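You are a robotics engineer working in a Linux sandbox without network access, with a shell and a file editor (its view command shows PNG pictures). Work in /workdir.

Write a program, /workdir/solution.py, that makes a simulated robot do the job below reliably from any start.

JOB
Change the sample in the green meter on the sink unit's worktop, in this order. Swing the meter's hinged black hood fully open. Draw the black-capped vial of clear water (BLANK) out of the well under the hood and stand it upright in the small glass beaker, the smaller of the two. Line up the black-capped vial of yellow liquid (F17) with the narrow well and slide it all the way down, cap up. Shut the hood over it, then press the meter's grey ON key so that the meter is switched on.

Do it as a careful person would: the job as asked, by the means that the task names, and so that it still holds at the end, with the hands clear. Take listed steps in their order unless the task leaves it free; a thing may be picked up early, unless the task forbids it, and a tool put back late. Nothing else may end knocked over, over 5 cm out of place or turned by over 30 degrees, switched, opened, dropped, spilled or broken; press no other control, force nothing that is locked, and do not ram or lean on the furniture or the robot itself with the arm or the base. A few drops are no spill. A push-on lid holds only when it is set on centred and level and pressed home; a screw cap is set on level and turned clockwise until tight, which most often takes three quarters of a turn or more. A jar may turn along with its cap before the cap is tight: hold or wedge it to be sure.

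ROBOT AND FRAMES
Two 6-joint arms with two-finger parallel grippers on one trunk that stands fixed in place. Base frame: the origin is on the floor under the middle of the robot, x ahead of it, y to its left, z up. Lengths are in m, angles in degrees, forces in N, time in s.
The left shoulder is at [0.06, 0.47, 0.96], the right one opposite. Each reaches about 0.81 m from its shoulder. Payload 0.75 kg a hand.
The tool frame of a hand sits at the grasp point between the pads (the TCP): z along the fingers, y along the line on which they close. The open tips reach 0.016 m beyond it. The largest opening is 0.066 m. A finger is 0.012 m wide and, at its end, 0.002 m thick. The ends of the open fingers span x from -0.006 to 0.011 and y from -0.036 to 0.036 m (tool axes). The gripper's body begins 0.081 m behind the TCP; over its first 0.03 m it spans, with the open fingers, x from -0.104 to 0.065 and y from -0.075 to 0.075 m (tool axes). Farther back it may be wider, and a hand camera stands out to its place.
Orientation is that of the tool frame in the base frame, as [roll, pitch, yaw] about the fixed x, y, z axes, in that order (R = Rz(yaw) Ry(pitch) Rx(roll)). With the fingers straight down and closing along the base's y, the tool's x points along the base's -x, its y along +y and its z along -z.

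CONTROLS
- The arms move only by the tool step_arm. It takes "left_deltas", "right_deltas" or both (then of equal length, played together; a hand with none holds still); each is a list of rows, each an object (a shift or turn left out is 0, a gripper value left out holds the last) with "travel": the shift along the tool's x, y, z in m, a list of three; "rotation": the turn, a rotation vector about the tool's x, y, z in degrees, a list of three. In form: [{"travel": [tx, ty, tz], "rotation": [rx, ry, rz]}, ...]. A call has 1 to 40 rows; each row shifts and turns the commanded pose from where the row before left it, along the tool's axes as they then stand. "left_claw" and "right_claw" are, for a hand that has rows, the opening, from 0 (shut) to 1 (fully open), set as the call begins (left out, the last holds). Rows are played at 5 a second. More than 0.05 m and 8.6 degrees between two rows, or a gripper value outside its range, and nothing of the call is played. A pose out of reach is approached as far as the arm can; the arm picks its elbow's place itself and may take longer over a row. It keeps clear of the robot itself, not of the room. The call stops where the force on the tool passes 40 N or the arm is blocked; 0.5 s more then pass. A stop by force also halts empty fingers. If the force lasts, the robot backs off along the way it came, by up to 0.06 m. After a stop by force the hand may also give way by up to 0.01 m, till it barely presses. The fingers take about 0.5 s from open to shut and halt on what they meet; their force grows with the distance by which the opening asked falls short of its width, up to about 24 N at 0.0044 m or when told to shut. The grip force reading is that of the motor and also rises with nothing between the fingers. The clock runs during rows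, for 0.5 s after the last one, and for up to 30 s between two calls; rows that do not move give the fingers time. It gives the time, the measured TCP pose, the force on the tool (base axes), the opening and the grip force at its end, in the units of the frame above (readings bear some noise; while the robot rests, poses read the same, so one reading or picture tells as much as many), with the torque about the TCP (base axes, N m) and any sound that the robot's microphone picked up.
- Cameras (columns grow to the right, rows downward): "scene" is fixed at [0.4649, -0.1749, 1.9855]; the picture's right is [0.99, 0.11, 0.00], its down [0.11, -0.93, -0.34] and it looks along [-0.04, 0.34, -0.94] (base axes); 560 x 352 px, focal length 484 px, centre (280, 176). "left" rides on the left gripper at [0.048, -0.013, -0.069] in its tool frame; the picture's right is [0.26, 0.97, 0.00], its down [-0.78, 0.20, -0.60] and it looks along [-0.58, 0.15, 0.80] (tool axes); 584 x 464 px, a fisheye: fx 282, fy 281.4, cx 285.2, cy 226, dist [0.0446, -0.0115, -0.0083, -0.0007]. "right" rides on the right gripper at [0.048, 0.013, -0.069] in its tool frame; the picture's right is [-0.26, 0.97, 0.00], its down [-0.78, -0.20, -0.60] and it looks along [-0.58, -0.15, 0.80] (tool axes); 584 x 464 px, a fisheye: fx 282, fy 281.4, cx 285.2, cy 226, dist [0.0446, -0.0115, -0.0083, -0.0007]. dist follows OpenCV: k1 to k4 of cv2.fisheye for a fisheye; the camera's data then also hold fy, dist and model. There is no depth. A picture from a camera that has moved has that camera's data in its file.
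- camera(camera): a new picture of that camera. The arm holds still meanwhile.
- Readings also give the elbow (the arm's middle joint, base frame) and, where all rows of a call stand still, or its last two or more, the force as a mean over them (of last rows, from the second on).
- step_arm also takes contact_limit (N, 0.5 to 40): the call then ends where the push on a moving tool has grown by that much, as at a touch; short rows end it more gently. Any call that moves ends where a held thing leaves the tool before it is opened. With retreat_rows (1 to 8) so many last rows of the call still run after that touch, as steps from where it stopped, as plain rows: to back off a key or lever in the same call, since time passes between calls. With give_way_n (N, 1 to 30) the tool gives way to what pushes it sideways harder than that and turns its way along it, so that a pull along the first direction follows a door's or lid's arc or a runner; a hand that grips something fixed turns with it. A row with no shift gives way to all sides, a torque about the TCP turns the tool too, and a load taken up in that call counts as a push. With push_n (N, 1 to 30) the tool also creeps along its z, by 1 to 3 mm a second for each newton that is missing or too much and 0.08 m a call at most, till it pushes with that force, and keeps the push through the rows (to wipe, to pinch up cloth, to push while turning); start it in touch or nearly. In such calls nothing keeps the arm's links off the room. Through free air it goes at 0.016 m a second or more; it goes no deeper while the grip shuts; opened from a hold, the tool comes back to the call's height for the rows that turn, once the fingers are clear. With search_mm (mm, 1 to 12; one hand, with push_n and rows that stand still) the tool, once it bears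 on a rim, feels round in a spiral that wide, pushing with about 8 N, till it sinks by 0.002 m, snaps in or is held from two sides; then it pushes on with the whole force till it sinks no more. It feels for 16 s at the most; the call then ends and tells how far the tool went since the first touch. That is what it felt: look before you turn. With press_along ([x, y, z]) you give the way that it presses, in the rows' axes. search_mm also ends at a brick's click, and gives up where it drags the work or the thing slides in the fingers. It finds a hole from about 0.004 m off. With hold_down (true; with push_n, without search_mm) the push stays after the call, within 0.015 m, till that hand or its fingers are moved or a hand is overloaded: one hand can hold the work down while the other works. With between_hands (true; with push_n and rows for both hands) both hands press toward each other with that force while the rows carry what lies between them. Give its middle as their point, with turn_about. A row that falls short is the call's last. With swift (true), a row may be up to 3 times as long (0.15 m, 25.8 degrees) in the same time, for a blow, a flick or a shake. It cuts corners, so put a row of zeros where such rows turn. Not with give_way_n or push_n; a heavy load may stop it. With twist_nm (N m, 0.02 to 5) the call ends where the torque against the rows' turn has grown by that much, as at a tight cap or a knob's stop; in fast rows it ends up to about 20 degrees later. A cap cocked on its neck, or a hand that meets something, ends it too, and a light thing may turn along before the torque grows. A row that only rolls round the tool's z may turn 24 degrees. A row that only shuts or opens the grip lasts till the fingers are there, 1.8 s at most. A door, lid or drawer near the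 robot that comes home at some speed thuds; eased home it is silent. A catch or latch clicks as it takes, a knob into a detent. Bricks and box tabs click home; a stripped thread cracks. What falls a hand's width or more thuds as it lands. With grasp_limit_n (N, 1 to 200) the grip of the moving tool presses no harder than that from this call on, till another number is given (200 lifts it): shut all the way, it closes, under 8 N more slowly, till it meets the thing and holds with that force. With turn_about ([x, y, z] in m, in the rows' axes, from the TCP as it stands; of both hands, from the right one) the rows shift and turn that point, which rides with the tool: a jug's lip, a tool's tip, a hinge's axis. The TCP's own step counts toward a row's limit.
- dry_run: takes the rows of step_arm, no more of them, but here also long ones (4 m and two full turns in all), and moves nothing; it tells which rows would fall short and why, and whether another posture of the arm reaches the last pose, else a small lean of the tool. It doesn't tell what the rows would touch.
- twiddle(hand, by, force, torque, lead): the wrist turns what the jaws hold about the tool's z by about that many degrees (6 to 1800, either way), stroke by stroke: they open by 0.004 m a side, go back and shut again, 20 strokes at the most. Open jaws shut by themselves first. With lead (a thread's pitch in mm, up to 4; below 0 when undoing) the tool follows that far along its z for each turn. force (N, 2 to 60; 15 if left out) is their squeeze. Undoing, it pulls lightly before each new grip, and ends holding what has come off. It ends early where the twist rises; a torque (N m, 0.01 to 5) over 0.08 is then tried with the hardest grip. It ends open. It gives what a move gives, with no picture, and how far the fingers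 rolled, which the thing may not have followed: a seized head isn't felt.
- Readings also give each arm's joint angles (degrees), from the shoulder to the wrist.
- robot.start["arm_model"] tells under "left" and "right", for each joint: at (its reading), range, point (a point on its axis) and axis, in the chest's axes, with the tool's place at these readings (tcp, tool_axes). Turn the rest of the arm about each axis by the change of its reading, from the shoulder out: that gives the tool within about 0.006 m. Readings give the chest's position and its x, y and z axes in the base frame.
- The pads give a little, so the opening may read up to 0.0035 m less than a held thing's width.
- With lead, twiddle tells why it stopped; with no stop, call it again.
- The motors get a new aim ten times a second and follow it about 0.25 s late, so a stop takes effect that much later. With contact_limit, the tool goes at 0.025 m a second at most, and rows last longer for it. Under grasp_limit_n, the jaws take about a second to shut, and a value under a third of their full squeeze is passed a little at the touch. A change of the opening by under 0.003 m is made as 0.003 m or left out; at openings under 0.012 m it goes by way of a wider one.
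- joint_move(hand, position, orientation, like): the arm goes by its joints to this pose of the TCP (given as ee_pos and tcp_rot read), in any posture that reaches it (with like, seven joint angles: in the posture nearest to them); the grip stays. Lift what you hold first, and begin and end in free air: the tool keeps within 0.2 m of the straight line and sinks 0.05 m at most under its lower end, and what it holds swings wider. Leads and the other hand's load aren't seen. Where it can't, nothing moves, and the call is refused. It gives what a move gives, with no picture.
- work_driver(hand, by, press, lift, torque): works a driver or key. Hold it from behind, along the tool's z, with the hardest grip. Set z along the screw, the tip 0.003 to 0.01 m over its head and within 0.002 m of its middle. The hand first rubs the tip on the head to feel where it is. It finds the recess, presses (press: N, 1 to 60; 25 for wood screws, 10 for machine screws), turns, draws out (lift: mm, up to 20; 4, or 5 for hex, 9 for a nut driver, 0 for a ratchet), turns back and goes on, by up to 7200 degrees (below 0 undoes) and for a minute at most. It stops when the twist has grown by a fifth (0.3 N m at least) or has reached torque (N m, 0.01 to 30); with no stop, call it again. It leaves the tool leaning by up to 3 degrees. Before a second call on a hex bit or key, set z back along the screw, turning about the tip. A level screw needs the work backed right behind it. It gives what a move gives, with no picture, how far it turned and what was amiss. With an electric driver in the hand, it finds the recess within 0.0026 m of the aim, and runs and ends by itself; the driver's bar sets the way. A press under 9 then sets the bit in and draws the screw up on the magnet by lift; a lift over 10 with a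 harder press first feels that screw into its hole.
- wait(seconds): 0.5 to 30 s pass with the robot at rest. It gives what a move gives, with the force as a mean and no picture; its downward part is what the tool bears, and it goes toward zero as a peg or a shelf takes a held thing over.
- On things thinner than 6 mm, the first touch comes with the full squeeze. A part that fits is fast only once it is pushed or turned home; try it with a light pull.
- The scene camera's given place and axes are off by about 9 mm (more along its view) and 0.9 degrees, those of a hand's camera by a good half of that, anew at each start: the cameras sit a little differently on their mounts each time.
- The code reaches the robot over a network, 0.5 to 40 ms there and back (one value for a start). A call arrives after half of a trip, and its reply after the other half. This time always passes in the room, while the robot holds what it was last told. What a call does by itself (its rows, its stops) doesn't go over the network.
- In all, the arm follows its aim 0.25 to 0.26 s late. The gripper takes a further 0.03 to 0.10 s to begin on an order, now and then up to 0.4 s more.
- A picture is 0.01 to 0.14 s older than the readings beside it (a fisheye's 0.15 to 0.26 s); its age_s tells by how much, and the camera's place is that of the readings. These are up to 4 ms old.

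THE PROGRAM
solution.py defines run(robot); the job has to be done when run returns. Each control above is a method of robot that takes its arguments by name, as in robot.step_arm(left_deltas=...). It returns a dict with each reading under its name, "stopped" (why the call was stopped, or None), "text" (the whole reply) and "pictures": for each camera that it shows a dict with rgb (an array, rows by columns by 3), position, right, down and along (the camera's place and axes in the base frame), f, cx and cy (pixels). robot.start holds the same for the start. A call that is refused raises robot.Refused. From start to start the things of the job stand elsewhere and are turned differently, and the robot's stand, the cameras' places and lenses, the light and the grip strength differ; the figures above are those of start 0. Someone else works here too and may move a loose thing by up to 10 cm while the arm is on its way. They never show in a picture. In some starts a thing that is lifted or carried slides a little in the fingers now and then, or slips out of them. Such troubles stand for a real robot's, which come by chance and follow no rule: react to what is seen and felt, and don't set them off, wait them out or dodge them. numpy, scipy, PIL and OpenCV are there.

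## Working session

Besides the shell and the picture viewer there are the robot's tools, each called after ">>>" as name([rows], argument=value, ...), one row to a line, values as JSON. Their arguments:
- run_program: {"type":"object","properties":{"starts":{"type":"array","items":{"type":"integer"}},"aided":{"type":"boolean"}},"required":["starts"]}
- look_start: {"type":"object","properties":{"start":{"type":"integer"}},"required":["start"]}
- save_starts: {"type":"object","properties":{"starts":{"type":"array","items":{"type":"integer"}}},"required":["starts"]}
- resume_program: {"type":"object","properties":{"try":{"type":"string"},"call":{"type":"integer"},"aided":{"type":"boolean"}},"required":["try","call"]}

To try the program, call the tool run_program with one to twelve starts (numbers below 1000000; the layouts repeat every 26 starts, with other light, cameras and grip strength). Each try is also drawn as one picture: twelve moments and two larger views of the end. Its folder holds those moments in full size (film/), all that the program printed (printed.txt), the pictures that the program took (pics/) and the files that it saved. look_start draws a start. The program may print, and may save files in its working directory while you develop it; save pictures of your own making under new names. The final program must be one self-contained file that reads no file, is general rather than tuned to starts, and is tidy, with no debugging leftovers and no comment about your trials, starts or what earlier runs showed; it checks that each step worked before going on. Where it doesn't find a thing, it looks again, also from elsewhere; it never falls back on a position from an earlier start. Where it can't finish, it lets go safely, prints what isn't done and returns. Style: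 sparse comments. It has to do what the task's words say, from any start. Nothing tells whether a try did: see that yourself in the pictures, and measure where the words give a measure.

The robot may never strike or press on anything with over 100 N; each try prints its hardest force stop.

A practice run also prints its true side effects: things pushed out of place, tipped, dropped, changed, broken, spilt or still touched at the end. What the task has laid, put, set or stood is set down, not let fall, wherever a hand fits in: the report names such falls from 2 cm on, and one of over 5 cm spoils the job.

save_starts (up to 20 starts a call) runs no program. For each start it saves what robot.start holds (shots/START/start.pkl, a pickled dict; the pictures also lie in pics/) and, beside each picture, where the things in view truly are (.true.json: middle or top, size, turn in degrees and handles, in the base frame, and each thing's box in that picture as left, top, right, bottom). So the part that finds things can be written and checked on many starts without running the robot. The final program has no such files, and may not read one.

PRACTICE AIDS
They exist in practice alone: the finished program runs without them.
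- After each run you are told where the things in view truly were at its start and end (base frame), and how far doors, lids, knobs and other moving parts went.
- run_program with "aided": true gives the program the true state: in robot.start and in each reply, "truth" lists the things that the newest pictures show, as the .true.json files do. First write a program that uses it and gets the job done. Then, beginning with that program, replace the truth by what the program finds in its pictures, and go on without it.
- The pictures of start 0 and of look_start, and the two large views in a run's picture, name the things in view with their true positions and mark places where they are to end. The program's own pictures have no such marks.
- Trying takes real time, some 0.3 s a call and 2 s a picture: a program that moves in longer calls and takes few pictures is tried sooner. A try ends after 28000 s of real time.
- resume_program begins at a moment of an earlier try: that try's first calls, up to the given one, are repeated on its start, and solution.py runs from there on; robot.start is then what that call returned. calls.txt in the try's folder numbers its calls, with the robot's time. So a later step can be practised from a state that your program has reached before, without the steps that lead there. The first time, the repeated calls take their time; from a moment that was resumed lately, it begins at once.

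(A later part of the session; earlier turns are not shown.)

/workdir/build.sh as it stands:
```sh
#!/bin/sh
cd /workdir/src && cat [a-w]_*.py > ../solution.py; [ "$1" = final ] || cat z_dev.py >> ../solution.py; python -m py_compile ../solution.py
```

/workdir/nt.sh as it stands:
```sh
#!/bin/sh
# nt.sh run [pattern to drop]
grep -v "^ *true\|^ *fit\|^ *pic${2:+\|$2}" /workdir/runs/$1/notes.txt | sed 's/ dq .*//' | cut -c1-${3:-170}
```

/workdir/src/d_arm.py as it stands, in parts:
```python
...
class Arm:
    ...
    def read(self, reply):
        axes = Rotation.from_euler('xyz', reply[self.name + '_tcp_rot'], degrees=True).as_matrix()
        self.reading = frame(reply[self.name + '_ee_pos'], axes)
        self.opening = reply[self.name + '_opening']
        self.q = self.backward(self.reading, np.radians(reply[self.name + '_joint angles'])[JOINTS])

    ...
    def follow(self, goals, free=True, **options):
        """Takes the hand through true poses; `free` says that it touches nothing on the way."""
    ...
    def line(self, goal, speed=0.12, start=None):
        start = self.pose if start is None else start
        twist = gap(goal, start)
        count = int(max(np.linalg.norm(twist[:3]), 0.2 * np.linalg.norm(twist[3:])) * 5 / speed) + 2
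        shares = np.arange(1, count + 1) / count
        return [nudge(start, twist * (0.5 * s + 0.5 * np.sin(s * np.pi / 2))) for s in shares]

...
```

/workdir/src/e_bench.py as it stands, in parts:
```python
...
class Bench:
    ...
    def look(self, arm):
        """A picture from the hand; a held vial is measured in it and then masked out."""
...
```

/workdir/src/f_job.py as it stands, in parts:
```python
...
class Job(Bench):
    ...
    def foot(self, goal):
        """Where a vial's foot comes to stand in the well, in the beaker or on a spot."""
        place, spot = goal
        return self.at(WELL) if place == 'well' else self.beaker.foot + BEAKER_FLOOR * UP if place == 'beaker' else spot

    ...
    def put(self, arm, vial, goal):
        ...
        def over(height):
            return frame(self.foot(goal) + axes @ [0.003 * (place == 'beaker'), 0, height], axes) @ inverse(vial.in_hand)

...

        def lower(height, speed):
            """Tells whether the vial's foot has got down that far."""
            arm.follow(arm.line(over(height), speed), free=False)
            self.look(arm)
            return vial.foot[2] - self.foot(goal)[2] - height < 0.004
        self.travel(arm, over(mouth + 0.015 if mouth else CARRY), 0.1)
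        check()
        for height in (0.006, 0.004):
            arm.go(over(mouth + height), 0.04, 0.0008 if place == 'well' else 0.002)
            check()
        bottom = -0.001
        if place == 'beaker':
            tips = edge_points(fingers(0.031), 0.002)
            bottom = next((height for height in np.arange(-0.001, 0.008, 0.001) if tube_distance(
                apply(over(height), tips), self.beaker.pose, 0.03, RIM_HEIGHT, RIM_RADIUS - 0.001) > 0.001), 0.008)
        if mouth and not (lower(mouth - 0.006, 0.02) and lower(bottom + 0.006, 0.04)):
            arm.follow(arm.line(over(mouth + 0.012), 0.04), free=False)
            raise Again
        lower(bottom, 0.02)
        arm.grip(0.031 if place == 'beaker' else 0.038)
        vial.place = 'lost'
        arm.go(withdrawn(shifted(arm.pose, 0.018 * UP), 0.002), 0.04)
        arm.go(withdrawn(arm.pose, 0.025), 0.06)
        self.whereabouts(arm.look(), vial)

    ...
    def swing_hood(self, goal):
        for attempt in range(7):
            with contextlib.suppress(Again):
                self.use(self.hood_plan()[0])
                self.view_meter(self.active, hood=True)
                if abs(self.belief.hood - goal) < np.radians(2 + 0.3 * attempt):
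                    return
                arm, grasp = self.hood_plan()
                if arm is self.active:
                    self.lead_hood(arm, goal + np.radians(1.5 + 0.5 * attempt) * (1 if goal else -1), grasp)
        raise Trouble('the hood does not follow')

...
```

View /workdir/runs/016_start125/film.png

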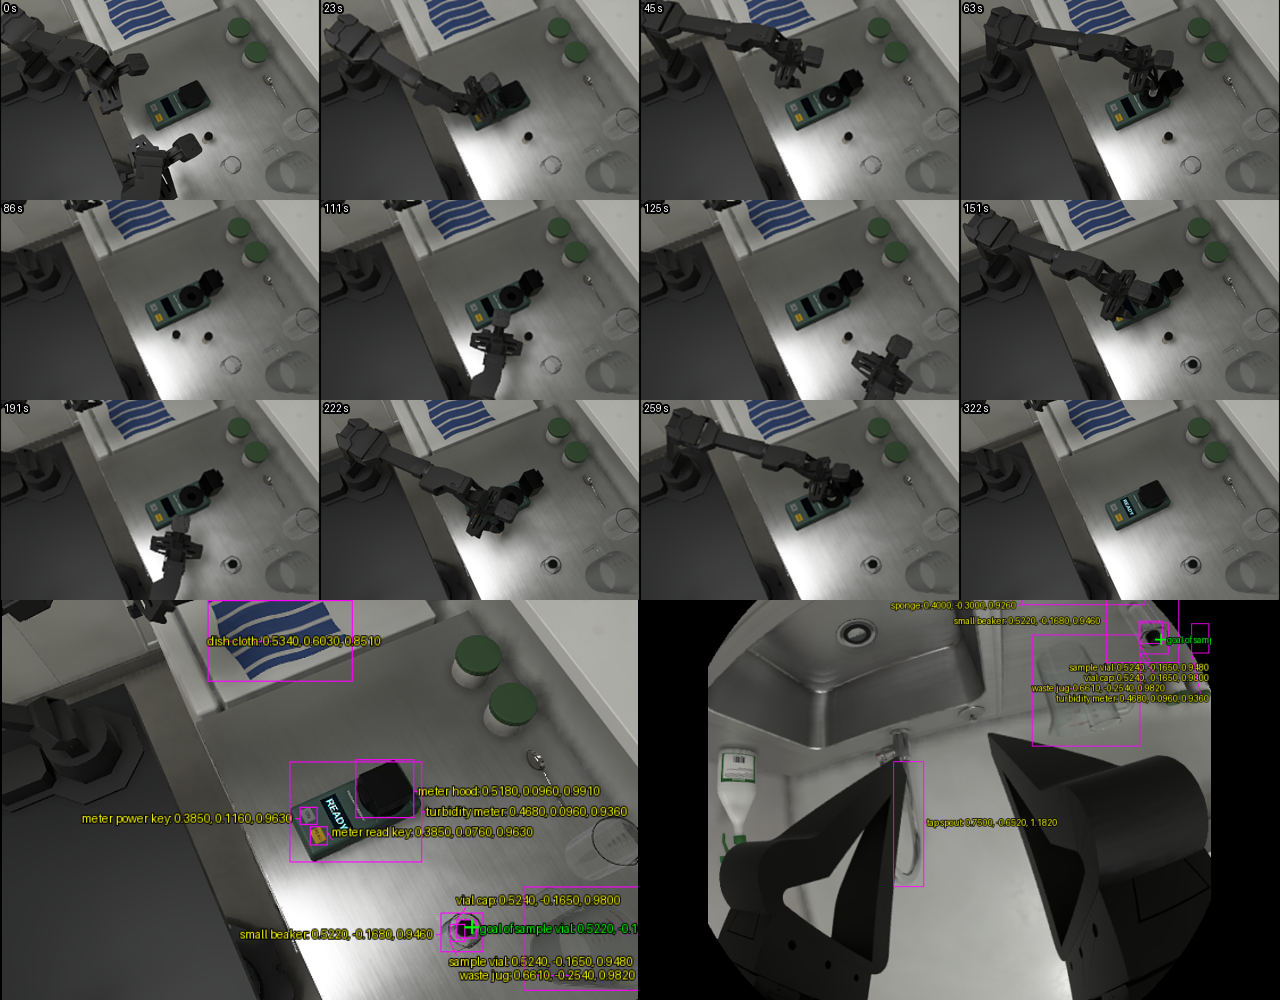

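```bash
cd /workdir && ./nt.sh 016_start125 'track\|see_meter\|confirm' 140 | sed -n '18,400p' | sed 's/ F \[.*\] op/ op/'
```

```text
    mv l 7 [ 436.8   93.5 1038.8] miss [ 0.87 -0.24  0.42  0.01  0.22  0.27] op 0.0499 
    mv l 4 [ 460.8   95.4 1022.1] miss [ 2.69 -0.67  0.11  0.18 -0.   -0.  ] op 0.0499 
    mv l 3 [ 471.6   96.1 1015.2] miss [ 0.3   0.3   1.44 -0.08  0.12  0.23] op 0.0499 
    grip (0, 6, 3) 0.0358 7.5
    mv l 29 [ 599.7   96.1 1064. ] miss [ 0.37  1.11  2.73 -0.19 -0.03  0.02] op 0.0358 
    mv l 2 [ 608.9   96.1 1058.6] miss [ 0.39  0.79  2.73 -0.17 -0.09 -0.16] op 0.0358 
    grip (0.05,) 0.0499 0.1
    mv l 3 [ 606.5   96.7 1077.6] miss [-0.43 -1.98 -5.7   0.28  0.48 -0.26] op 0.0499 
    mv l 2 [ 588.8   94.8 1082. ] miss [-0.54 -1.06 -2.69  0.23  0.18  0.15] op 0.0499 
  hood_plan -> (left, (0, 50, 60))
  > view_meter (left) {'hood': True} #23
    mv l 8 [ 429.9  148.6 1093.3] miss [ 0.29  0.93  1.42  0.05 -0.23  0.06] op 0.0499 
> bring (the BLANK vial, beaker)  #25
  > refresh ()  #25
    see -> True small beaker worktop [ 524.2 -166.4  911. ]
    see -> True F17 vial worktop [502.4 -54.3 911.1]
  plan -> (left, 35, (worktop, [412.7  -4.4 911.3])) BLANK vial well None
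  > view_meter (left)  #26
    mv l 2 [ 429.8  148.9 1093.3] miss [-0.17 -0.9  -0.8   0.07 -0.01 -0.27] op 0.0499 
  plan -> (left, 35, (worktop, [412.6  -4.4 911.3])) BLANK vial well None
  > pick (left, 35, the BLANK vial)  #28
    grip (0.042,) 0.0419 0.0
    mv l 5 [ 499.   115.5 1042.4] miss [ 0.44  1.31  2.05 -0.02 -0.19  0.2 ] op 0.0419 
    mv l 4 [ 511.1  105.2 1019.3] miss [-0.14 -0.   -2.38 -0.1  -0.02 -0.05] op 0.0419 
    mv l 4 [ 520.9   97.5 1001.4] miss [-0.34 -0.12  0.53 -0.02  0.   -0.07] op 0.0419 
    grip (0, 20) 0.0254 15.9
    mv l 9 [ 520.8   96.5 1075.4] miss [-0.02  0.47 -2.   -0.02  0.26  0.09] op 0.0254 
    in_hand [-0.5 -0.  69.7] 34.8
  > refresh ()  #37
    see -> True small beaker worktop [ 523.7 -166.6  910.9]
    see -> True F17 vial worktop [501.8 -54.5 911.1]
  plan -> (left, 35, (worktop, [412.1  -4.4 911.2])) BLANK vial in_hand [-0.5 -0.  69.7] 34.8
  > put (left, the BLANK vial, (worktop, [412.1  -4.4 911.2]))  #38
    mv l 9 [ 410.7   -2.6 1075.6] miss [ 0.19 -1.22 -0.08  0.18  0.14 -0.13] op 0.0254 
    in_hand [-0.6 -0.1 69.8] 34.6
    mv l 11 [410.6  -2.5 996.7] miss [-0.2   0.93 -0.34 -0.13 -0.04  0.21] op 0.0254 
    in_hand [-0.7 -0.1 69.9] 34.5
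    mv l 2 [410.5  -2.4 994.7] miss [-0.35  1.09  0.92 -0.12 -0.16 -0.13] op 0.0254 
    in_hand [-0.8 -0.1 69.9] 34.4
    mv l 3 [410.5  -2.4 989.8] miss [-0.03  0.41  1.57 -0.31 -0.25 -0.11] op 0.0254 
    in_hand [-0.8 -0.1 69.9] 34.4
    grip (0.038,) 0.0386 0.0
    mv l 4 [ 409.2   -0.4 1010.5] miss [ 0.2  -0.23 -2.07  0.46  0.38 -0.14] op 0.0386 
    mv l 4 [ 401.3   10.6 1029.2] miss [ 0.35 -1.32  0.85 -0.32 -0.24  0.04] op 0.0386 
    whereabouts -> True BLANK vial worktop [411.7  -4.  911.1]
  > refresh ()  #50
    see -> True small beaker worktop [ 523.7 -166.6  910.9]
    see -> True F17 vial worktop [501.9 -54.5 911.1]
  plan -> (right, 35, (beaker, None)) BLANK vial worktop [411.7  -4.  911.1]
  mv l 13 [ 359.8  470.  1150. ] miss [-4.78 -2.96  4.08  0.22 -0.75 -0.26] op 0.0386 
  > calibrate (right)  #52
    mv r 2 [ 362.7 -469.1 1144.2] miss [-2.3  -1.    0.7  -0.14 -0.5  -0.04] op 0.0659 
  > view_meter (right, -0.03, 0.17)  #54
    mv r 16 [ 350.6  -36.5 1133.2] miss [-0.45 -0.74  0.21 -0.09 -0.14 -0.2 ] op 0.0659 
  > view_meter (right, 0.02, 0.12)  #56
    mv r 5 [ 414.5   -1.9 1083.2] miss [-1.09 -0.92 -1.52 -0.11  0.15  0.08] op 0.0659 
  > locate (right, the small beaker)  #58
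    mv r 8 [ 481.3 -186.7 1101.5] miss [ 0.92  2.04 -0.67 -0.16 -0.23  0.29] op 0.0659 
    see -> True small beaker worktop [ 520.9 -168.9  912.3]
  > locate (right, the BLANK vial)  #60
    mv r 7 [ 363.6  -67.8 1101.8] miss [-0.08 -1.16  0.29  0.31  0.35 -0.22] op 0.0659 
    see -> True BLANK vial worktop [410.   -3.2 909.5]
  plan -> (right, 35, (beaker, None)) BLANK vial worktop [410.   -3.2 909.5]
  > pick (right, 35, the BLANK vial)  #62
    grip (0.042,) 0.0419 0.0
    mv r 4 [ 391.6  -27.7 1028.6] miss [ 1.39 -0.48  0.68 -0.32 -0.36  0.04] op 0.0419 
    mv r 4 [ 402.1  -13.6 1004.8] miss [-0.04  1.54  1.24  0.27  0.21 -0.04] op 0.0419 
    mv r 4 [409.2  -4.4 988. ] miss [0.01 1.57 0.52 0.24 0.01 0.1 ] op 0.0419 
    mv r 1 [409.2  -4.4 988. ] miss [-1.42 -1.   -4.69 -0.54  0.32  0.13] op 0.0419 
    mv r 1 [409.2  -4.4 988. ] miss [ 1.38 -0.34  0.6   0.11  0.01 -0.26] op 0.0419 
    mv r 1 [409.2  -4.4 988. ] miss [ 0.47 -0.32  1.21  0.03  0.07 -0.05] op 0.0419 
    grip (0, 20) 0.0254 15.9
    mv r 10 [ 408.5   -4.9 1073.5] miss [-1.06 -0.13 -2.63 -0.37  0.02  0.12] op 0.0254 
    in_hand [ 1.1  0.2 67.6] 33.7
  > refresh ()  #75
    see -> True small beaker worktop [ 521.5 -167.8  910.7]
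  plan -> (right, 35, (beaker, None)) BLANK vial in_hand [ 1.1  0.2 67.6] 33.7
  > put (right, the BLANK vial, (beaker, None))  #76
    mv r 11 [ 522.8 -167.3 1075.3] miss [-1.19  0.44 -2.01 -0.16 -0.08  0.16] op 0.0254 
    in_hand [ 1.4  0.2 67.4] 34.0
    mv r 3 [ 523.6 -166.4 1064.9] miss [ 1.06  0.41  2.16  0.13 -0.09 -0.13] op 0.0254 
    in_hand [ 1.5  0.2 67.3] 34.1
    mv r 2 [ 524.1 -166.4 1062.8] miss [ 0.53 -0.81  1.06  0.13 -0.12 -0.11] op 0.0254 
    in_hand [ 1.6  0.2 67.3] 34.0
    mv r 4 [ 523.9 -166.3 1053.1] miss [-0.91  0.36  0.49  0.03 -0.    0.1 ] op 0.0254 
    in_hand [ 1.5  0.2 67.3] 34.2
    mv r 8 [ 523.9 -166.3  997.4] miss [-0.53 -0.76 -0.04 -0.18  0.3  -0.  ] op 0.0254 
    in_hand [ 1.6  0.2 67.3] 34.2
    mv r 3 [ 523.9 -166.3  991.4] miss [ 0.64 -0.25  2.07  0.06 -0.13  0.11] op 0.0254 
    in_hand [ 1.5  0.2 67.3] 34.2
    grip (0.031,) 0.032 0.1
    mv r 4 [ 522.8 -166.5 1012.8] miss [-0.17 -0.14 -0.95 -0.09  0.18  0.09] op 0.032 
    mv r 4 [ 510.8 -174.2 1032.6] miss [ 0.1   0.29  1.92  0.18 -0.12  0.02] op 0.032 
    whereabouts -> True BLANK vial beaker [ 523.9 -166.2  914.3]
> bring (the F17 vial, well)  #92
  > refresh ()  #92
    see -> True F17 vial worktop [500.1 -55.8 910.8]
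  plan -> (left, 50, (well, None)) F17 vial worktop [491.4 -53.  911. ]
  mv r 10 [ 360.2 -470.  1150. ] miss [-1.45  1.42  4.47  0.   -0.97  0.04] op 0.032 
  > locate (left, the F17 vial)  #94
    mv l 16 [ 415.    39.6 1101.7] miss [ 1.78 -0.79 -6.48  0.32  0.31  0.19] op 0.0386 
    see -> True F17 vial worktop [501.3 -57.1 910. ]
  plan -> (right, 40, (worktop, [410.7  -8.1 911.1])) F17 vial worktop [501.3 -57.1 910. ]
  > refresh ()  #96
    see -> True small beaker worktop [ 521.7 -168.4  910.8]
    see -> True F17 vial worktop [500.2 -56.  910.9]
  plan -> (right, 40, (worktop, [410.7  -8.1 911.1])) F17 vial worktop [501.3 -57.1 910. ]
  mv l 12 [ 359.8  470.  1150. ] miss [-2.23 -0.78  3.54  0.23 -0.76  0.03] op 0.0386 
  > locate (right, the F17 vial)  #98
    mv r 14 [ 442.9 -111.7 1100.7] miss [ 1.48 -1.46 -7.43 -0.83  0.69 -0.52] op 0.032 
    see -> True F17 vial worktop [501.4 -55.5 910. ]
  plan -> (right, 40, (worktop, [411.   -8.1 911.1])) F17 vial worktop [501.4 -55.5 910. ]
  > pick (right, 40, the F17 vial)  #100
    grip (0.042,) 0.0419 0.0
    mv r 4 [ 476.   -79.4 1026.3] miss [-0.98  1.44  0.14 -0.06  0.16  0.15] op 0.0419 
    mv r 4 [ 488.6  -66.8 1006.3] miss [ 0.91 -0.72 -0.41  0.05  0.12 -0.03] op 0.0419 
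    mv r 4 [498.6 -57.3 989.8] miss [ 0.82  0.95  0.04 -0.14  0.1  -0.08] op 0.0419 
    mv r 1 [498.6 -57.3 989.8] miss [ 0.36  0.83 -0.66  0.17 -0.03 -0.06] op 0.0419 
    grip (0, 20) 0.0256 16.2
    mv r 10 [ 499.3  -58.1 1073. ] miss [-0.87 -0.09 -0.41 -0.22  0.07  0.37] op 0.0256 
    in_hand [ 1.3 -0.  67.1] 39.7
  > refresh ()  #111
  plan -> (right, 40, (worktop, [410.9  -8.1 911.1])) F17 vial in_hand [ 1.3 -0.  67.1] 39.7
  > put (right, the F17 vial, (worktop, [410.9  -8.1 911.1]))  #112
    mv r 7 [ 410.1   -9.1 1072.7] miss [-0.37 -1.27  0.6   0.04  0.06 -0.03] op 0.0256 
    in_hand [ 1.7 -0.1 66.9] 39.6
    mv r 11 [410.4  -8.9 993.5] miss [-0.58 -0.34 -0.07 -0.09  0.22  0.06] op 0.0256 
    in_hand [ 1.3 -0.  67.1] 39.6
    mv r 2 [410.1  -9.2 991.7] miss [0.25 0.51 2.2  0.21 0.01 0.12] op 0.0256 
    in_hand [ 1.2 -0.  67.2] 39.6
    mv r 3 [410.1  -9.2 986.7] miss [ 1.37  1.18  2.06  0.14 -0.37  0.23] op 0.0256 
    in_hand [ 1.3  0.  67.1] 39.5
    grip (0.038,) 0.0376 0.0
    mv r 4 [ 410.7   -8.9 1008.5] miss [ 0.94 -0.13 -1.65 -0.26 -0.16  0.02] op 0.0376 
    mv r 4 [ 401.7  -21.7 1026. ] miss [ 0.13 -0.13  0.74  0.08 -0.05  0.05] op 0.0376 
    whereabouts -> True F17 vial worktop [414.9  -6.  910.6]
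  > refresh ()  #124
    see -> True small beaker worktop [ 522.2 -168.2  910.9]
  plan -> (left, 35, (well, None)) F17 vial worktop [414.9  -6.  910.6]
  mv r 13 [ 360.2 -470.  1150. ] miss [-1.62 -0.72  3.65 -0.12 -0.91  0.05] op 0.0376 
  > locate (left, the F17 vial)  #126
    mv l 15 [ 367.    58.1 1101.3] miss [ 1.77  0.6  -5.55  0.62  0.56  0.1 ] op 0.0386 
    see -> True F17 vial worktop [414.7  -8.4 909.4]
  plan -> (left, 35, (well, None)) F17 vial worktop [414.7  -8.4 909.4]
  > pick (left, 35, the F17 vial)  #128
    grip (0.042,) 0.0426 0.2
    mv l 4 [ 396.5   16.1 1028.5] miss [ 1.23 -0.99  0.22 -0.32 -0.03  0.05] op 0.0426 
    mv l 4 [ 405.6    4.1 1006.9] miss [-0.33 -0.04  0.94 -0.1   0.03  0.17] op 0.0426 
    mv l 4 [412.8  -5.5 989.2] miss [ 0.99  0.06 -1.05  0.1   0.08  0.18] op 0.0426 
    grip (0, 20) 0.0254 15.6
    mv l 10 [ 414.4   -6.4 1073.1] miss [-0.54  0.3   0.42  0.16  0.27 -0.33] op 0.0254 
    in_hand [ 1.1 -0.  67.6] 35.0
  > refresh ()  #138
    see -> True small beaker worktop [ 522.2 -168.3  910.9]
  plan -> (left, 35, (well, None)) F17 vial in_hand [ 1.1 -0.  67.6] 35.0
  > put (left, the F17 vial, (well, None))  #139
    mv l 9 [ 520.6   95.1 1055.4] miss [ 0.82 -2.32  6.4  -0.53 -0.45 -0.04] op 0.0254 
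    in_hand [ 1.2 -0.  67.5] 34.8
    mv l 3 [ 520.9   95.1 1046.5] miss [-0.08 -0.29 -5.23  0.31  0.3  -0.14] op 0.0254 
    mv l 1 [ 520.9   95.1 1046.5] miss [ 0.1  -0.3  -2.33  0.25  0.23 -0.06] op 0.0254 
    mv l 1 [ 520.9   95.1 1046.5] miss [ 0.41 -0.26 -3.62  0.12  0.07 -0.04] op 0.0254 
    mv l 1 [ 520.9   95.1 1046.5] miss [-0.3   0.72 -1.41  0.06  0.12 -0.1 ] op 0.0254 
    mv l 1 [ 520.9   95.1 1046.5] miss [-0.29  0.45 -3.43  0.07 -0.01 -0.03] op 0.0254 
    mv l 1 [ 520.9   95.1 1046.5] miss [-0.32  0.49 -0.03  0.19  0.15 -0.07] op 0.0254 
    in_hand [ 1.2 -0.  67.5] 34.9
    mv l 2 [ 520.8   95.3 1044.5] miss [-0.1  -0.14 -1.46  0.17  0.17 -0.1 ] op 0.0254 
    mv l 1 [ 520.8   95.3 1044.5] miss [ 0.    0.18 -0.36  0.05  0.01 -0.09] op 0.0254 
    in_hand [ 1.3 -0.  67.4] 34.8
    mv l 4 [ 520.9   95.2 1034.5] miss [ 0.79 -1.    3.1  -0.29 -0.29 -0.12] op 0.0254 
    in_hand [ 1.2 -0.  67.5] 34.7
    mv l 6 [ 520.8   95.3 1005.5] miss [-0.23  0.2   4.96 -0.43 -0.39 -0.  ] op 0.0254 
    in_hand [ 0.4 -0.1 68. ] 34.3
    mv l 7 [ 520.2   95.7 1053.1] miss [-0.94  0.03  7.36 -0.36 -0.69 -0.03] op 0.0254 
    !! put Again()
  > refresh ()  #156
    see -> True small beaker worktop [ 522.3 -168.1  911.1]
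  plan -> (left, 35, (well, None)) F17 vial in_hand [ 0.4 -0.1 68. ] 34.3
  > put (left, the F17 vial, (well, None))  #157
    mv l 2 [ 520.2   95.7 1056.1] miss [-1.75  0.79  4.27 -0.31 -0.23 -0.05] op 0.0254 
    in_hand [ 1.1 -0.1 67.6] 34.9
    mv l 3 [ 520.8   95.4 1046.6] miss [-0.24  1.05  2.25  0.05 -0.17  0.02] op 0.0254 
    mv l 1 [ 520.8   95.4 1046.6] miss [ 0.07  0.85  1.35  0.11 -0.09  0.02] op 0.0254 
    mv l 1 [ 520.8   95.4 1046.6] miss [ 0.79  0.08  1.47 -0.07 -0.33 -0.07] op 0.0254 
    mv l 1 [ 520.8   95.4 1046.6] miss [ 0.49  0.47 -1.24 -0.09  0.21  0.49] op 0.0254 
    in_hand [ 1.1 -0.1 67.6] 34.9
    mv l 2 [ 520.7   95.4 1044.6] miss [-0.26 -0.04  0.48  0.28  0.17  0.02] op 0.0254 
    in_hand [ 1.2 -0.1 67.5] 34.8
    mv l 4 [ 520.8   95.3 1034.5] miss [ 1.22 -0.66  1.11  0.15 -0.28  0.11] op 0.0254 
    in_hand [ 1.2 -0.  67.5] 34.7
    mv l 5 [ 520.8   95.4 1005.5] miss [ 1.16 -0.67  2.02  0.02 -0.26  0.11] op 0.0254 
    in_hand [ 0.2 -0.1 68.1] 34.1
    mv l 4 [ 520.    95.9 1000.1] miss [ 0.59  0.16  0.57 -0.03 -0.51 -0.1 ] op 0.0254 
    in_hand [-0.4 -0.1 68.5] 33.8
    grip (0.038,) 0.0384 0.1
    mv l 4 [ 519.8   96.6 1020.5] miss [-0.72  2.22  1.09  0.19 -0.27  0.01] op 0.0384 
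    mv l 4 [ 507.8  107.4 1042.1] miss [-0.25 -1.37 -0.98 -0.07  0.06 -0.03] op 0.0384 
      in_well -> True F17 vial lost [522.4  94.7 923. ]
    whereabouts -> True F17 vial well [522.4  94.7 923. ]
> swing_hood (0)  #176
  hood_plan -> (left, (0, 50, 60))
  > view_meter (left) {'hood': True} #176
    mv l 5 [ 428.5  147.9 1093.3] miss [-0.29 -0.6   3.37 -0.28 -0.39  0.04] op 0.0384 
  hood_plan -> (left, (0, 50, 60))
  > lead_hood (left, -0.02618, (0, 50, 60))  #178
    grip (0.05,) 0.0504 0.1
    mv l 8 [ 582.3   94.5 1092.3] miss [ 0.43 -1.12 -0.71 -0.14  0.55  0.05] op 0.0504 
    mv l 4 [ 598.2   94.6 1069.4] miss [-1.14 -0.87 -1.49  0.17  0.48  0.01] op 0.0504 
    mv l 3 [ 605.2   94.6 1059.6] miss [ 1.78  0.6   3.52 -0.48 -0.51  0.2 ] op 0.0504 
    mv l 1 [ 605.2   94.6 1059.6] miss [ 0.43  0.49 -0.06  0.2   0.1  -0.2 ] op 0.0504 
    grip (0, 6, 3) 0.0358 8.0
    mv l 29 [ 472.9   95.4 1022.4] miss [ 0.57 -0.75  0.63 -0.07 -0.12  0.33] op 0.0358 
    mv l 2 [ 468.8   95.4 1012.6] miss [-0.12 -0.9  -0.55  0.19  0.12 -0.34] op 0.0358 
    grip (0.05,) 0.0499 0.0
    mv l 3 [ 466.5   94.6 1028.9] miss [-0.31 -0.14 -5.33  0.43  0.39 -0.14] op 0.0499 
    mv l 2 [ 451.    94.5 1036.7] miss [ 0.1  -0.33 -0.29 -0.21  0.14  0.15] op 0.0499 
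  hood_plan -> (left, (0, 50, 60))
  > view_meter (left) {'hood': True} #191
    mv l 7 [ 428.2  148.  1093.1] miss [ 0.18 -0.4   1.28  0.25 -0.17  0.11] op 0.0499 
> switch_on ()  #193
  > view_meter (left, -0.03, 0.12)  #193
    mv l 3 [ 410.4  124.  1083.2] miss [ 0.78  0.63 -0.06 -0.07 -0.    0.05] op 0.0499 
  display_lit -> False
  > press_key (left, 10, 0.004)  #195
    grip (0, 8) 0.0 6.1
    mv l 4 [ 386.5  114.9 1022.8] miss [-0.52  1.64 -0.16  0.09 -0.2  -0.06] op 0.0 
    mv l 4 [386.4 114.9 998. ] miss [ 1.45 -1.44  0.69 -0.01 -0.29  0.02] op 0.0 
    mv l 2 [386.4 115.1 989.9] miss [-0.13 -0.19  0.84  0.17  0.11 -0.07] op 0.0 
      TEXT ['heard: click']
    mv l 4 [386.4 115.1 978.9] miss [ 0.6  -0.32  2.54  0.03 -0.18  0.02] op 0.0 
    mv l 3 [ 386.4  115.1 1012.9] miss [-1.45  1.71 -2.62  0.16  0.11 -0.09] op 0.0 
  > view_meter (left, -0.03, 0.12)  #203
    mv l 4 [ 410.1  123.9 1083.2] miss [-0.54  0.97 -2.    0.16  0.25  0.16] op 0.0 
  display_lit -> True
> finish ()  #205
  mv l 10 [ 359.8  470.  1150. ] miss [-4.47 -2.26  7.58  0.23 -1.43  0.09] op 0.0 
cpu 35.475273104
```

```bash
cd /workdir && python - <<'E'
def sub(f,a,b,n=1):
    s=open(f).read(); assert a in s,(f,a); open(f,'w').write(s.replace(a,b) if n==0 else s.replace(a,b,n))
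sub('src/f_job.py',"goal + np.radians(1.5 + 0.5 * attempt) * (1 if goal else -1), grasp)","goal + np.radians(1.5 + 0.5 * attempt if goal else -3.5), grasp)")
sub('src/f_job.py','''        def lower(height, speed):
            """Tells whether the vial's foot has got down that far."""
            arm.follow(arm.line(over(height), speed), free=False)
            self.look(arm)
            return vial.foot[2] - self.foot(goal)[2] - height < 0.004
''','''        def lower(height, speed, within):
            """Tells whether the vial's foot has got down that far."""
            for more in (0, 0.004):
                arm.follow(arm.line(over(height - more), speed), free=False)
                self.look(arm)
                if vial.foot[2] - self.foot(goal)[2] - height < within:
                    return True
            return False
''')
sub('src/f_job.py','''        if mouth and not (lower(mouth - 0.006, 0.02) and lower(bottom + 0.006, 0.04)):
            arm.follow(arm.line(over(mouth + 0.012), 0.04), free=False)
            raise Again
        lower(bottom, 0.02)
''','''        entered = not mouth or lower(mouth - 0.006, 0.02, 0.0035) and lower(bottom + 0.006, 0.04, 0.007)
        if not (entered and lower(bottom, 0.02, 0.004)):
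            arm.follow(arm.line(over(mouth + 0.012), 0.04), free=False)
            raise Again
''')
E
./build.sh
```

```text
(no output)
```

>>> run_program(starts=[110,119,120,106,127,132,135,138], aided=true)

```text
start 110: the program ran to its end; ended at 275 s after 181 calls; force stops 0; side effects: none; picture: runs/017_start110/film.png
truly, at the start (base frame, m): meter hood middle [0.568, 0.105, 0.99], turned to -0.0 degrees (shut 0.0, open 100.0); small beaker middle [0.423, -0.158, 0.946], turned 156.0 degrees; sample vial middle [0.55, -0.045, 0.945], turned 90.0 degrees; meter power key middle [0.435, 0.125, 0.963], slid to -0.0 (shut 0.0, open 0.002); sponge middle [0.45, -0.25, 0.926]
truly, at the end (base frame, m): meter hood middle [0.569, 0.104, 0.99], turned to -0.0 degrees (shut 0.0, open 100.0); sample vial middle [0.428, -0.154, 0.948], turned 65.0 degrees; small beaker middle [0.426, -0.155, 0.946], turned 155.0 degrees; meter power key middle [0.436, 0.124, 0.963], slid to -0.0 (shut 0.0, open 0.002); sponge middle [0.45, -0.25, 0.926]; vial cap middle [0.428, -0.154, 0.98], turned 65.0 degrees; dish cloth middle [0.584, 0.653, 0.851], its own corners [[0.715, 0.529, 0.851], [0.712, 0.767, 0.853], [0.469, 0.768, 0.851], [0.472, 0.531, 0.852]], 100% lying open; meter read key middle [0.436, 0.084, 0.963], slid to -0.0 (shut 0.0, open 0.002)
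truly, parts that move: meter hood turns from 0 (shut) to 100 (open) degrees: -0 at the start, -0 to 100 on the way, -0 at the end; meter power key slides from 0 (shut) to 2 (open) mm: -0 at the start, -0 to 2 on the way, -0 at the end; meter read key slides from 0 (shut) to 2 (open) mm: -0 at the start, -0 to -0 on the way, -0 at the end; top sink unit drawer slides from 0 (shut) to 475 (open) mm: 0 at the start, 0 to 0 on the way, 0 at the end; second sink unit drawer slides from 0 (shut) to 475 (open) mm: 0 at the start, 0 to 0 on the way, 0 at the end

start 119: the program ran to its end; ended at 228 s after 156 calls; force stops 0; side effects: none; picture: runs/017_start119/film.png
truly, at the start (base frame, m): meter hood middle [0.518, 0.251, 0.99], turned to -0.0 degrees (shut 0.0, open 100.0); small beaker middle [0.516, -0.092, 0.946], turned -70.0 degrees; sample vial middle [0.5, 0.101, 0.945], turned 90.0 degrees; meter power key middle [0.385, 0.271, 0.963], slid to -0.0 (shut 0.0, open 0.002); meter read key middle [0.385, 0.231, 0.963], slid to -0.0 (shut 0.0, open 0.002); turbidity meter middle [0.467, 0.251, 0.936], turned 0.0 degrees; vial cap middle [0.5, 0.101, 0.977], turned 90.0 degrees; sponge middle [0.4, -0.1, 0.926]
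truly, at the end (base frame, m): meter hood middle [0.518, 0.251, 0.99], turned to -0.0 degrees (shut 0.0, open 100.0); sample vial middle [0.521, -0.092, 0.948], turned 52.0 degrees; small beaker middle [0.516, -0.092, 0.946], turned -67.0 degrees; meter power key middle [0.385, 0.271, 0.963], slid to -0.0 (shut 0.0, open 0.002); meter read key middle [0.385, 0.231, 0.963], slid to -0.0 (shut 0.0, open 0.002); turbidity meter middle [0.468, 0.251, 0.936], turned 0.0 degrees; tap spout middle [0.75, -0.452, 1.182], turned to 0.0 degrees (shut 0.0, open 60.0); spray bottle trigger middle [0.566, -0.833, 1.135], turned to -0.0 degrees (shut 0.0, open 20.0); sponge middle [0.4, -0.1, 0.926]; vial cap middle [0.521, -0.092, 0.98], turned 52.0 degrees; top sink unit drawer middle [0.525, 0.278, 0.787], slid to 0.0 (shut 0.0, open 0.475)
truly, parts that move: meter hood turns from 0 (shut) to 100 (open) degrees: -0 at the start, -0 to 99.6 on the way, -0 at the end; meter power key slides from 0 (shut) to 2 (open) mm: -0 at the start, -0 to 2 on the way, -0 at the end; meter read key slides from 0 (shut) to 2 (open) mm: -0 at the start, -0 to -0 on the way, -0 at the end; top sink unit drawer slides from 0 (shut) to 475 (open) mm: 0 at the start, 0 to 0 on the way, 0 at the end; tap spout turns from 0 (shut) to 60 (open) degrees: 0 at the start, 0 to 0 on the way, 0 at the end; spray bottle trigger turns from 0 (shut) to 20 (open) degrees: -0 at the start, -0 to -0 on the way, -0 at the end; second sink unit drawer slides from 0 (shut) to 475 (open) mm: 0 at the start, 0 to 0 on the way, 0 at the end

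start 120: the program ran to its end; ended at 351 s after 264 calls; force stops 0; side effects: vial blank/cap is still touched; picture: runs/017_start120/film.png
truly, at the start (base frame, m): meter hood middle [0.518, 0.158, 0.99], turned to -0.0 degrees (shut 0.0, open 100.0); small beaker middle [0.577, -0.046, 0.946], turned 156.0 degrees; sample vial middle [0.5, 0.008, 0.945], turned 90.0 degrees; meter well top [0.52, 0.158, 0.922], turned 0.0 degrees; meter power key middle [0.385, 0.178, 0.963], slid to -0.0 (shut 0.0, open 0.002); meter read key middle [0.385, 0.138, 0.963], slid to -0.0 (shut 0.0, open 0.002); turbidity meter middle [0.467, 0.158, 0.936], turned 0.0 degrees; vial cap middle [0.5, 0.008, 0.977], turned 90.0 degrees; sponge middle [0.4, -0.2, 0.926]; top sink unit drawer middle [0.525, 0.178, 0.787], slid to 0.0 (shut 0.0, open 0.475)
truly, at the end (base frame, m): meter hood middle [0.594, 0.158, 1.01], turned to 100.0 degrees (shut 0.0, open 100.0); sample vial middle [0.357, -0.474, 1.11], turned 29.0 degrees; small beaker middle [0.577, -0.046, 0.946], turned 156.0 degrees; sample vial middle [0.5, 0.008, 0.945], turned 90.0 degrees; meter well top [0.52, 0.158, 0.922], turned 0.0 degrees; meter power key middle [0.385, 0.178, 0.963], slid to -0.0 (shut 0.0, open 0.002); vial cap middle [0.36, -0.473, 1.142], turned 29.0 degrees; sponge middle [0.4, -0.2, 0.926]; meter read key middle [0.385, 0.138, 0.963], slid to -0.0 (shut 0.0, open 0.002); turbidity meter middle [0.468, 0.158, 0.936], turned 0.0 degrees; tap spout middle [0.75, -0.552, 1.182], turned to 0.0 degrees (shut 0.0, open 60.0); waste jug middle [0.66, -0.193, 0.982], turned 100.0 degrees
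truly, parts that move: meter hood turns from 0 (shut) to 100 (open) degrees: -0 at the start, -0 to 100 on the way, 100 at the end; meter power key slides from 0 (shut) to 2 (open) mm: -0 at the start, -0 to -0 on the way, -0 at the end; meter read key slides from 0 (shut) to 2 (open) mm: -0 at the start, -0 to -0 on the way, -0 at the end; top sink unit drawer slides from 0 (shut) to 475 (open) mm: 0 at the start, 0 to 0 on the way, 0 at the end; tap spout turns from 0 (shut) to 60 (open) degrees: 0 at the start, 0 to 0 on the way, 0 at the end; second sink unit drawer slides from 0 (shut) to 475 (open) mm: 0 at the start, 0 to 0 on the way, 0 at the end
Stopped: the BLANK vial does not get into the beaker. Not done: stand the BLANK vial in the beaker, slide the F17 vial into the well, shut the hood, switch the meter on.

start 106: the program ran to its end; ended at 232 s after 159 calls; force stops 0; side effects: none; picture: runs/017_start106/film.png
truly, at the start (base frame, m): meter hood middle [0.518, 0.095, 0.99], turned to -0.0 degrees (shut 0.0, open 100.0); small beaker middle [0.381, -0.056, 0.946], turned -15.0 degrees; sample vial middle [0.5, -0.055, 0.945], turned 90.0 degrees; meter well top [0.52, 0.095, 0.922], turned 0.0 degrees; meter power key middle [0.385, 0.115, 0.963], slid to -0.0 (shut 0.0, open 0.002); sponge middle [0.4, -0.3, 0.926]; dish cloth middle [0.534, 0.603, 0.851], its own corners [[0.665, 0.479, 0.851], [0.662, 0.717, 0.853], [0.419, 0.718, 0.851], [0.422, 0.481, 0.852]], 100% lying open
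truly, at the end (base frame, m): meter hood middle [0.517, 0.095, 0.99], turned to -0.0 degrees (shut 0.0, open 100.0); sample vial middle [0.383, -0.057, 0.948], turned 70.0 degrees; small beaker middle [0.38, -0.056, 0.946], turned -15.0 degrees; meter power key middle [0.385, 0.116, 0.963], slid to -0.0 (shut 0.0, open 0.002); sponge middle [0.4, -0.3, 0.926]; dish cloth middle [0.534, 0.603, 0.851], its own corners [[0.665, 0.479, 0.851], [0.662, 0.717, 0.853], [0.419, 0.718, 0.851], [0.422, 0.481, 0.852]], 100% lying open; waste jug middle [0.66, -0.255, 0.982], turned 100.0 degrees; meter read key middle [0.385, 0.076, 0.963], slid to -0.0 (shut 0.0, open 0.002); tap spout middle [0.75, -0.652, 1.182], turned to 0.0 degrees (shut 0.0, open 60.0); turbidity meter middle [0.467, 0.095, 0.936], turned 0.0 degrees; vial cap middle [0.383, -0.057, 0.98], turned 70.0 degrees
truly, parts that move: meter hood turns from 0 (shut) to 100 (open) degrees: -0 at the start, -0 to 100 on the way, -0 at the end; meter power key slides from 0 (shut) to 2 (open) mm: -0 at the start, -0 to 2 on the way, -0 at the end; meter read key slides from 0 (shut) to 2 (open) mm: -0 at the start, -0 to -0 on the way, -0 at the end; tap spout turns from 0 (shut) to 60 (open) degrees: 0 at the start, 0 to 0 on the way, 0 at the end; top sink unit drawer slides from 0 (shut) to 475 (open) mm: 0 at the start, 0 to 0 on the way, 0 at the end; second sink unit drawer slides from 0 (shut) to 475 (open) mm: 0 at the start, 0 to 0 on the way, 0 at the end

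start 127: the program ran to its end; ended at 236 s after 159 calls; force stops 0; side effects: none; picture: runs/017_start127/film.png
truly, at the start (base frame, m): meter hood middle [0.437, 0.15, 0.99], turned to -0.0 degrees (shut 0.0, open 100.0); small beaker middle [0.32, -0.168, 0.946], turned -93.0 degrees; sample vial middle [0.419, 0.0, 0.945], turned 90.0 degrees; meter power key middle [0.304, 0.17, 0.963], slid to -0.0 (shut 0.0, open 0.002); meter read key middle [0.304, 0.13, 0.963], slid to -0.0 (shut 0.0, open 0.002); turbidity meter middle [0.386, 0.15, 0.936], turned 0.0 degrees; sponge middle [0.4, -0.3, 0.926]; vial cap middle [0.419, 0.0, 0.977], turned 90.0 degrees; waste jug middle [0.579, -0.2, 0.982], turned 100.0 degrees
truly, at the end (base frame, m): meter hood middle [0.436, 0.15, 0.99], turned to -0.0 degrees (shut 0.0, open 100.0); sample vial middle [0.324, -0.166, 0.948], turned 82.0 degrees; small beaker middle [0.321, -0.167, 0.946], turned -92.0 degrees; meter power key middle [0.304, 0.17, 0.963], slid to -0.0 (shut 0.0, open 0.002); sponge middle [0.4, -0.3, 0.926]; vial cap middle [0.324, -0.166, 0.98], turned 82.0 degrees; dish cloth middle [0.534, 0.603, 0.851], its own corners [[0.665, 0.479, 0.851], [0.662, 0.717, 0.853], [0.419, 0.718, 0.851], [0.422, 0.481, 0.852]], 100% lying open; waste jug middle [0.579, -0.2, 0.982], turned 100.0 degrees; turbidity meter middle [0.386, 0.15, 0.936], turned 0.0 degrees; meter read key middle [0.304, 0.13, 0.963], slid to -0.0 (shut 0.0, open 0.002); tap spout middle [0.75, -0.652, 1.182], turned to 0.0 degrees (shut 0.0, open 60.0); jar lid middle [0.739, 0.32, 0.966], turned 90.0 degrees
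truly, parts that move: meter hood turns from 0 (shut) to 100 (open) degrees: -0 at the start, -0 to 99.9 on the way, -0 at the end; meter power key slides from 0 (shut) to 2 (open) mm: -0 at the start, -0 to 2 on the way, -0 at the end; meter read key slides from 0 (shut) to 2 (open) mm: -0 at the start, -0 to -0 on the way, -0 at the end; tap spout turns from 0 (shut) to 60 (open) degrees: 0 at the start, 0 to 0 on the way, 0 at the end; top sink unit drawer slides from 0 (shut) to 475 (open) mm: 0 at the start, 0 to 0 on the way, 0 at the end; second sink unit drawer slides from 0 (shut) to 475 (open) mm: 0 at the start, 0 to 0 on the way, 0 at the end

start 132: the program ran to its end; ended at 228 s after 155 calls; force stops 0; side effects: none; picture: runs/017_start132/film.png
truly, at the start (base frame, m): meter hood middle [0.518, 0.095, 0.99], turned to -0.0 degrees (shut 0.0, open 100.0); small beaker middle [0.381, -0.056, 0.946], turned -15.0 degrees; sample vial middle [0.5, -0.055, 0.945], turned 90.0 degrees; meter power key middle [0.385, 0.115, 0.963], slid to -0.0 (shut 0.0, open 0.002); meter read key middle [0.385, 0.075, 0.963], slid to -0.0 (shut 0.0, open 0.002); turbidity meter middle [0.467, 0.095, 0.936], turned 0.0 degrees; sponge middle [0.4, -0.3, 0.926]; vial cap middle [0.5, -0.055, 0.977], turned 90.0 degrees
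truly, at the end (base frame, m): meter hood middle [0.517, 0.095, 0.99], turned to -0.0 degrees (shut 0.0, open 100.0); sample vial middle [0.385, -0.056, 0.948], turned 82.0 degrees; small beaker middle [0.381, -0.055, 0.946], turned -16.0 degrees; meter power key middle [0.385, 0.115, 0.963], slid to -0.0 (shut 0.0, open 0.002); sponge middle [0.4, -0.3, 0.926]; dish cloth middle [0.534, 0.603, 0.851], its own corners [[0.665, 0.479, 0.851], [0.662, 0.717, 0.853], [0.419, 0.718, 0.851], [0.422, 0.481, 0.852]], 100% lying open; waste jug middle [0.66, -0.255, 0.982], turned 100.0 degrees; meter read key middle [0.385, 0.075, 0.963], slid to -0.0 (shut 0.0, open 0.002); tap spout middle [0.75, -0.652, 1.182], turned to 0.0 degrees (shut 0.0, open 60.0); turbidity meter middle [0.467, 0.095, 0.936], turned 0.0 degrees
truly, parts that move: meter hood turns from 0 (shut) to 100 (open) degrees: -0 at the start, -0 to 99.6 on the way, -0 at the end; meter power key slides from 0 (shut) to 2 (open) mm: -0 at the start, -0 to 2 on the way, -0 at the end; meter read key slides from 0 (shut) to 2 (open) mm: -0 at the start, -0 to -0 on the way, -0 at the end; tap spout turns from 0 (shut) to 60 (open) degrees: 0 at the start, 0 to 0 on the way, 0 at the end; top sink unit drawer slides from 0 (shut) to 475 (open) mm: 0 at the start, 0 to 0 on the way, 0 at the end; second sink unit drawer slides from 0 (shut) to 475 (open) mm: 0 at the start, 0 to 0 on the way, 0 at the end

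start 135: the program ran to its end; ended at 237 s after 158 calls; force stops 0; side effects: none; picture: runs/017_start135/film.png
truly, at the start (base frame, m): meter hood middle [0.476, 0.05, 0.99], turned to -0.0 degrees (shut 0.0, open 100.0); small beaker middle [0.384, -0.101, 0.946], turned 144.0 degrees; sample vial middle [0.458, -0.1, 0.945], turned 90.0 degrees; meter power key middle [0.343, 0.07, 0.963], slid to -0.0 (shut 0.0, open 0.002); meter read key middle [0.343, 0.03, 0.963], slid to -0.0 (shut 0.0, open 0.002); vial cap middle [0.458, -0.1, 0.977], turned 90.0 degrees; turbidity meter middle [0.425, 0.05, 0.936], turned 0.0 degrees; sponge middle [0.4, -0.4, 0.926]; waste jug middle [0.618, -0.3, 0.982], turned 100.0 degrees
truly, at the end (base frame, m): meter hood middle [0.476, 0.049, 0.99], turned to 0.0 degrees (shut 0.0, open 100.0); sample vial middle [0.387, -0.102, 0.948], turned 74.0 degrees; small beaker middle [0.384, -0.101, 0.946], turned 144.0 degrees; meter power key middle [0.343, 0.07, 0.963], slid to -0.0 (shut 0.0, open 0.002); sponge middle [0.4, -0.4, 0.926]; waste jug middle [0.618, -0.3, 0.982], turned 100.0 degrees; dish cloth middle [0.534, 0.503, 0.851], its own corners [[0.665, 0.379, 0.851], [0.662, 0.617, 0.853], [0.419, 0.618, 0.851], [0.422, 0.381, 0.852]], 100% lying open; vial cap middle [0.387, -0.102, 0.98], turned 74.0 degrees
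truly, parts that move: meter hood turns from 0 (shut) to 100 (open) degrees: -0 at the start, -0 to 98.7 on the way, 0 at the end; meter power key slides from 0 (shut) to 2 (open) mm: -0 at the start, -0 to 2 on the way, -0 at the end; meter read key slides from 0 (shut) to 2 (open) mm: -0 at the start, -0 to -0 on the way, -0 at the end; top sink unit drawer slides from 0 (shut) to 475 (open) mm: 0 at the start, 0 to 0 on the way, 0 at the end; second sink unit drawer slides from 0 (shut) to 475 (open) mm: 0 at the start, 0 to 0 on the way, 0 at the end

start 138: the program ran to its end; ended at 180 s after 127 calls; force stops 0; side effects: none; picture: runs/017_start138/film.png
truly, at the start (base frame, m): meter hood middle [0.518, 0.186, 0.99], turned to -0.0 degrees (shut 0.0, open 100.0); small beaker middle [0.345, -0.055, 0.946], turned -31.0 degrees; sample vial middle [0.5, 0.036, 0.945], turned 90.0 degrees; meter well top [0.52, 0.186, 0.922], turned 0.0 degrees; meter power key middle [0.385, 0.206, 0.963], slid to -0.0 (shut 0.0, open 0.002); meter read key middle [0.385, 0.166, 0.963], slid to -0.0 (shut 0.0, open 0.002); turbidity meter middle [0.467, 0.186, 0.936], turned 0.0 degrees; vial cap middle [0.5, 0.036, 0.977], turned 90.0 degrees; sponge middle [0.4, -0.15, 0.926]; top sink unit drawer middle [0.525, 0.228, 0.787], slid to 0.0 (shut 0.0, open 0.475)
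truly, at the end (base frame, m): meter hood middle [0.518, 0.186, 0.99], turned to -0.0 degrees (shut 0.0, open 100.0); sample vial middle [0.347, -0.058, 0.948], turned 72.0 degrees; small beaker middle [0.345, -0.055, 0.946], turned -31.0 degrees; meter power key middle [0.385, 0.206, 0.963], slid to -0.0 (shut 0.0, open 0.002); meter read key middle [0.385, 0.166, 0.963], slid to -0.0 (shut 0.0, open 0.002); turbidity meter middle [0.468, 0.186, 0.936], turned 0.0 degrees; sponge middle [0.4, -0.15, 0.926]; tap spout middle [0.75, -0.502, 1.182], turned to 0.0 degrees (shut 0.0, open 60.0); vial cap middle [0.347, -0.058, 0.98], turned 72.0 degrees
truly, parts that move: meter hood turns from 0 (shut) to 100 (open) degrees: -0 at the start, -0 to 99.9 on the way, -0 at the end; meter power key slides from 0 (shut) to 2 (open) mm: -0 at the start, -0 to 2 on the way, -0 at the end; meter read key slides from 0 (shut) to 2 (open) mm: -0 at the start, -0 to -0 on the way, -0 at the end; top sink unit drawer slides from 0 (shut) to 475 (open) mm: 0 at the start, 0 to 0 on the way, 0 at the end; tap spout turns from 0 (shut) to 60 (open) degrees: 0 at the start, 0 to 0 on the way, 0 at the end; second sink unit drawer slides from 0 (shut) to 475 (open) mm: 0 at the start, 0 to 0 on the way, 0 at the end
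```

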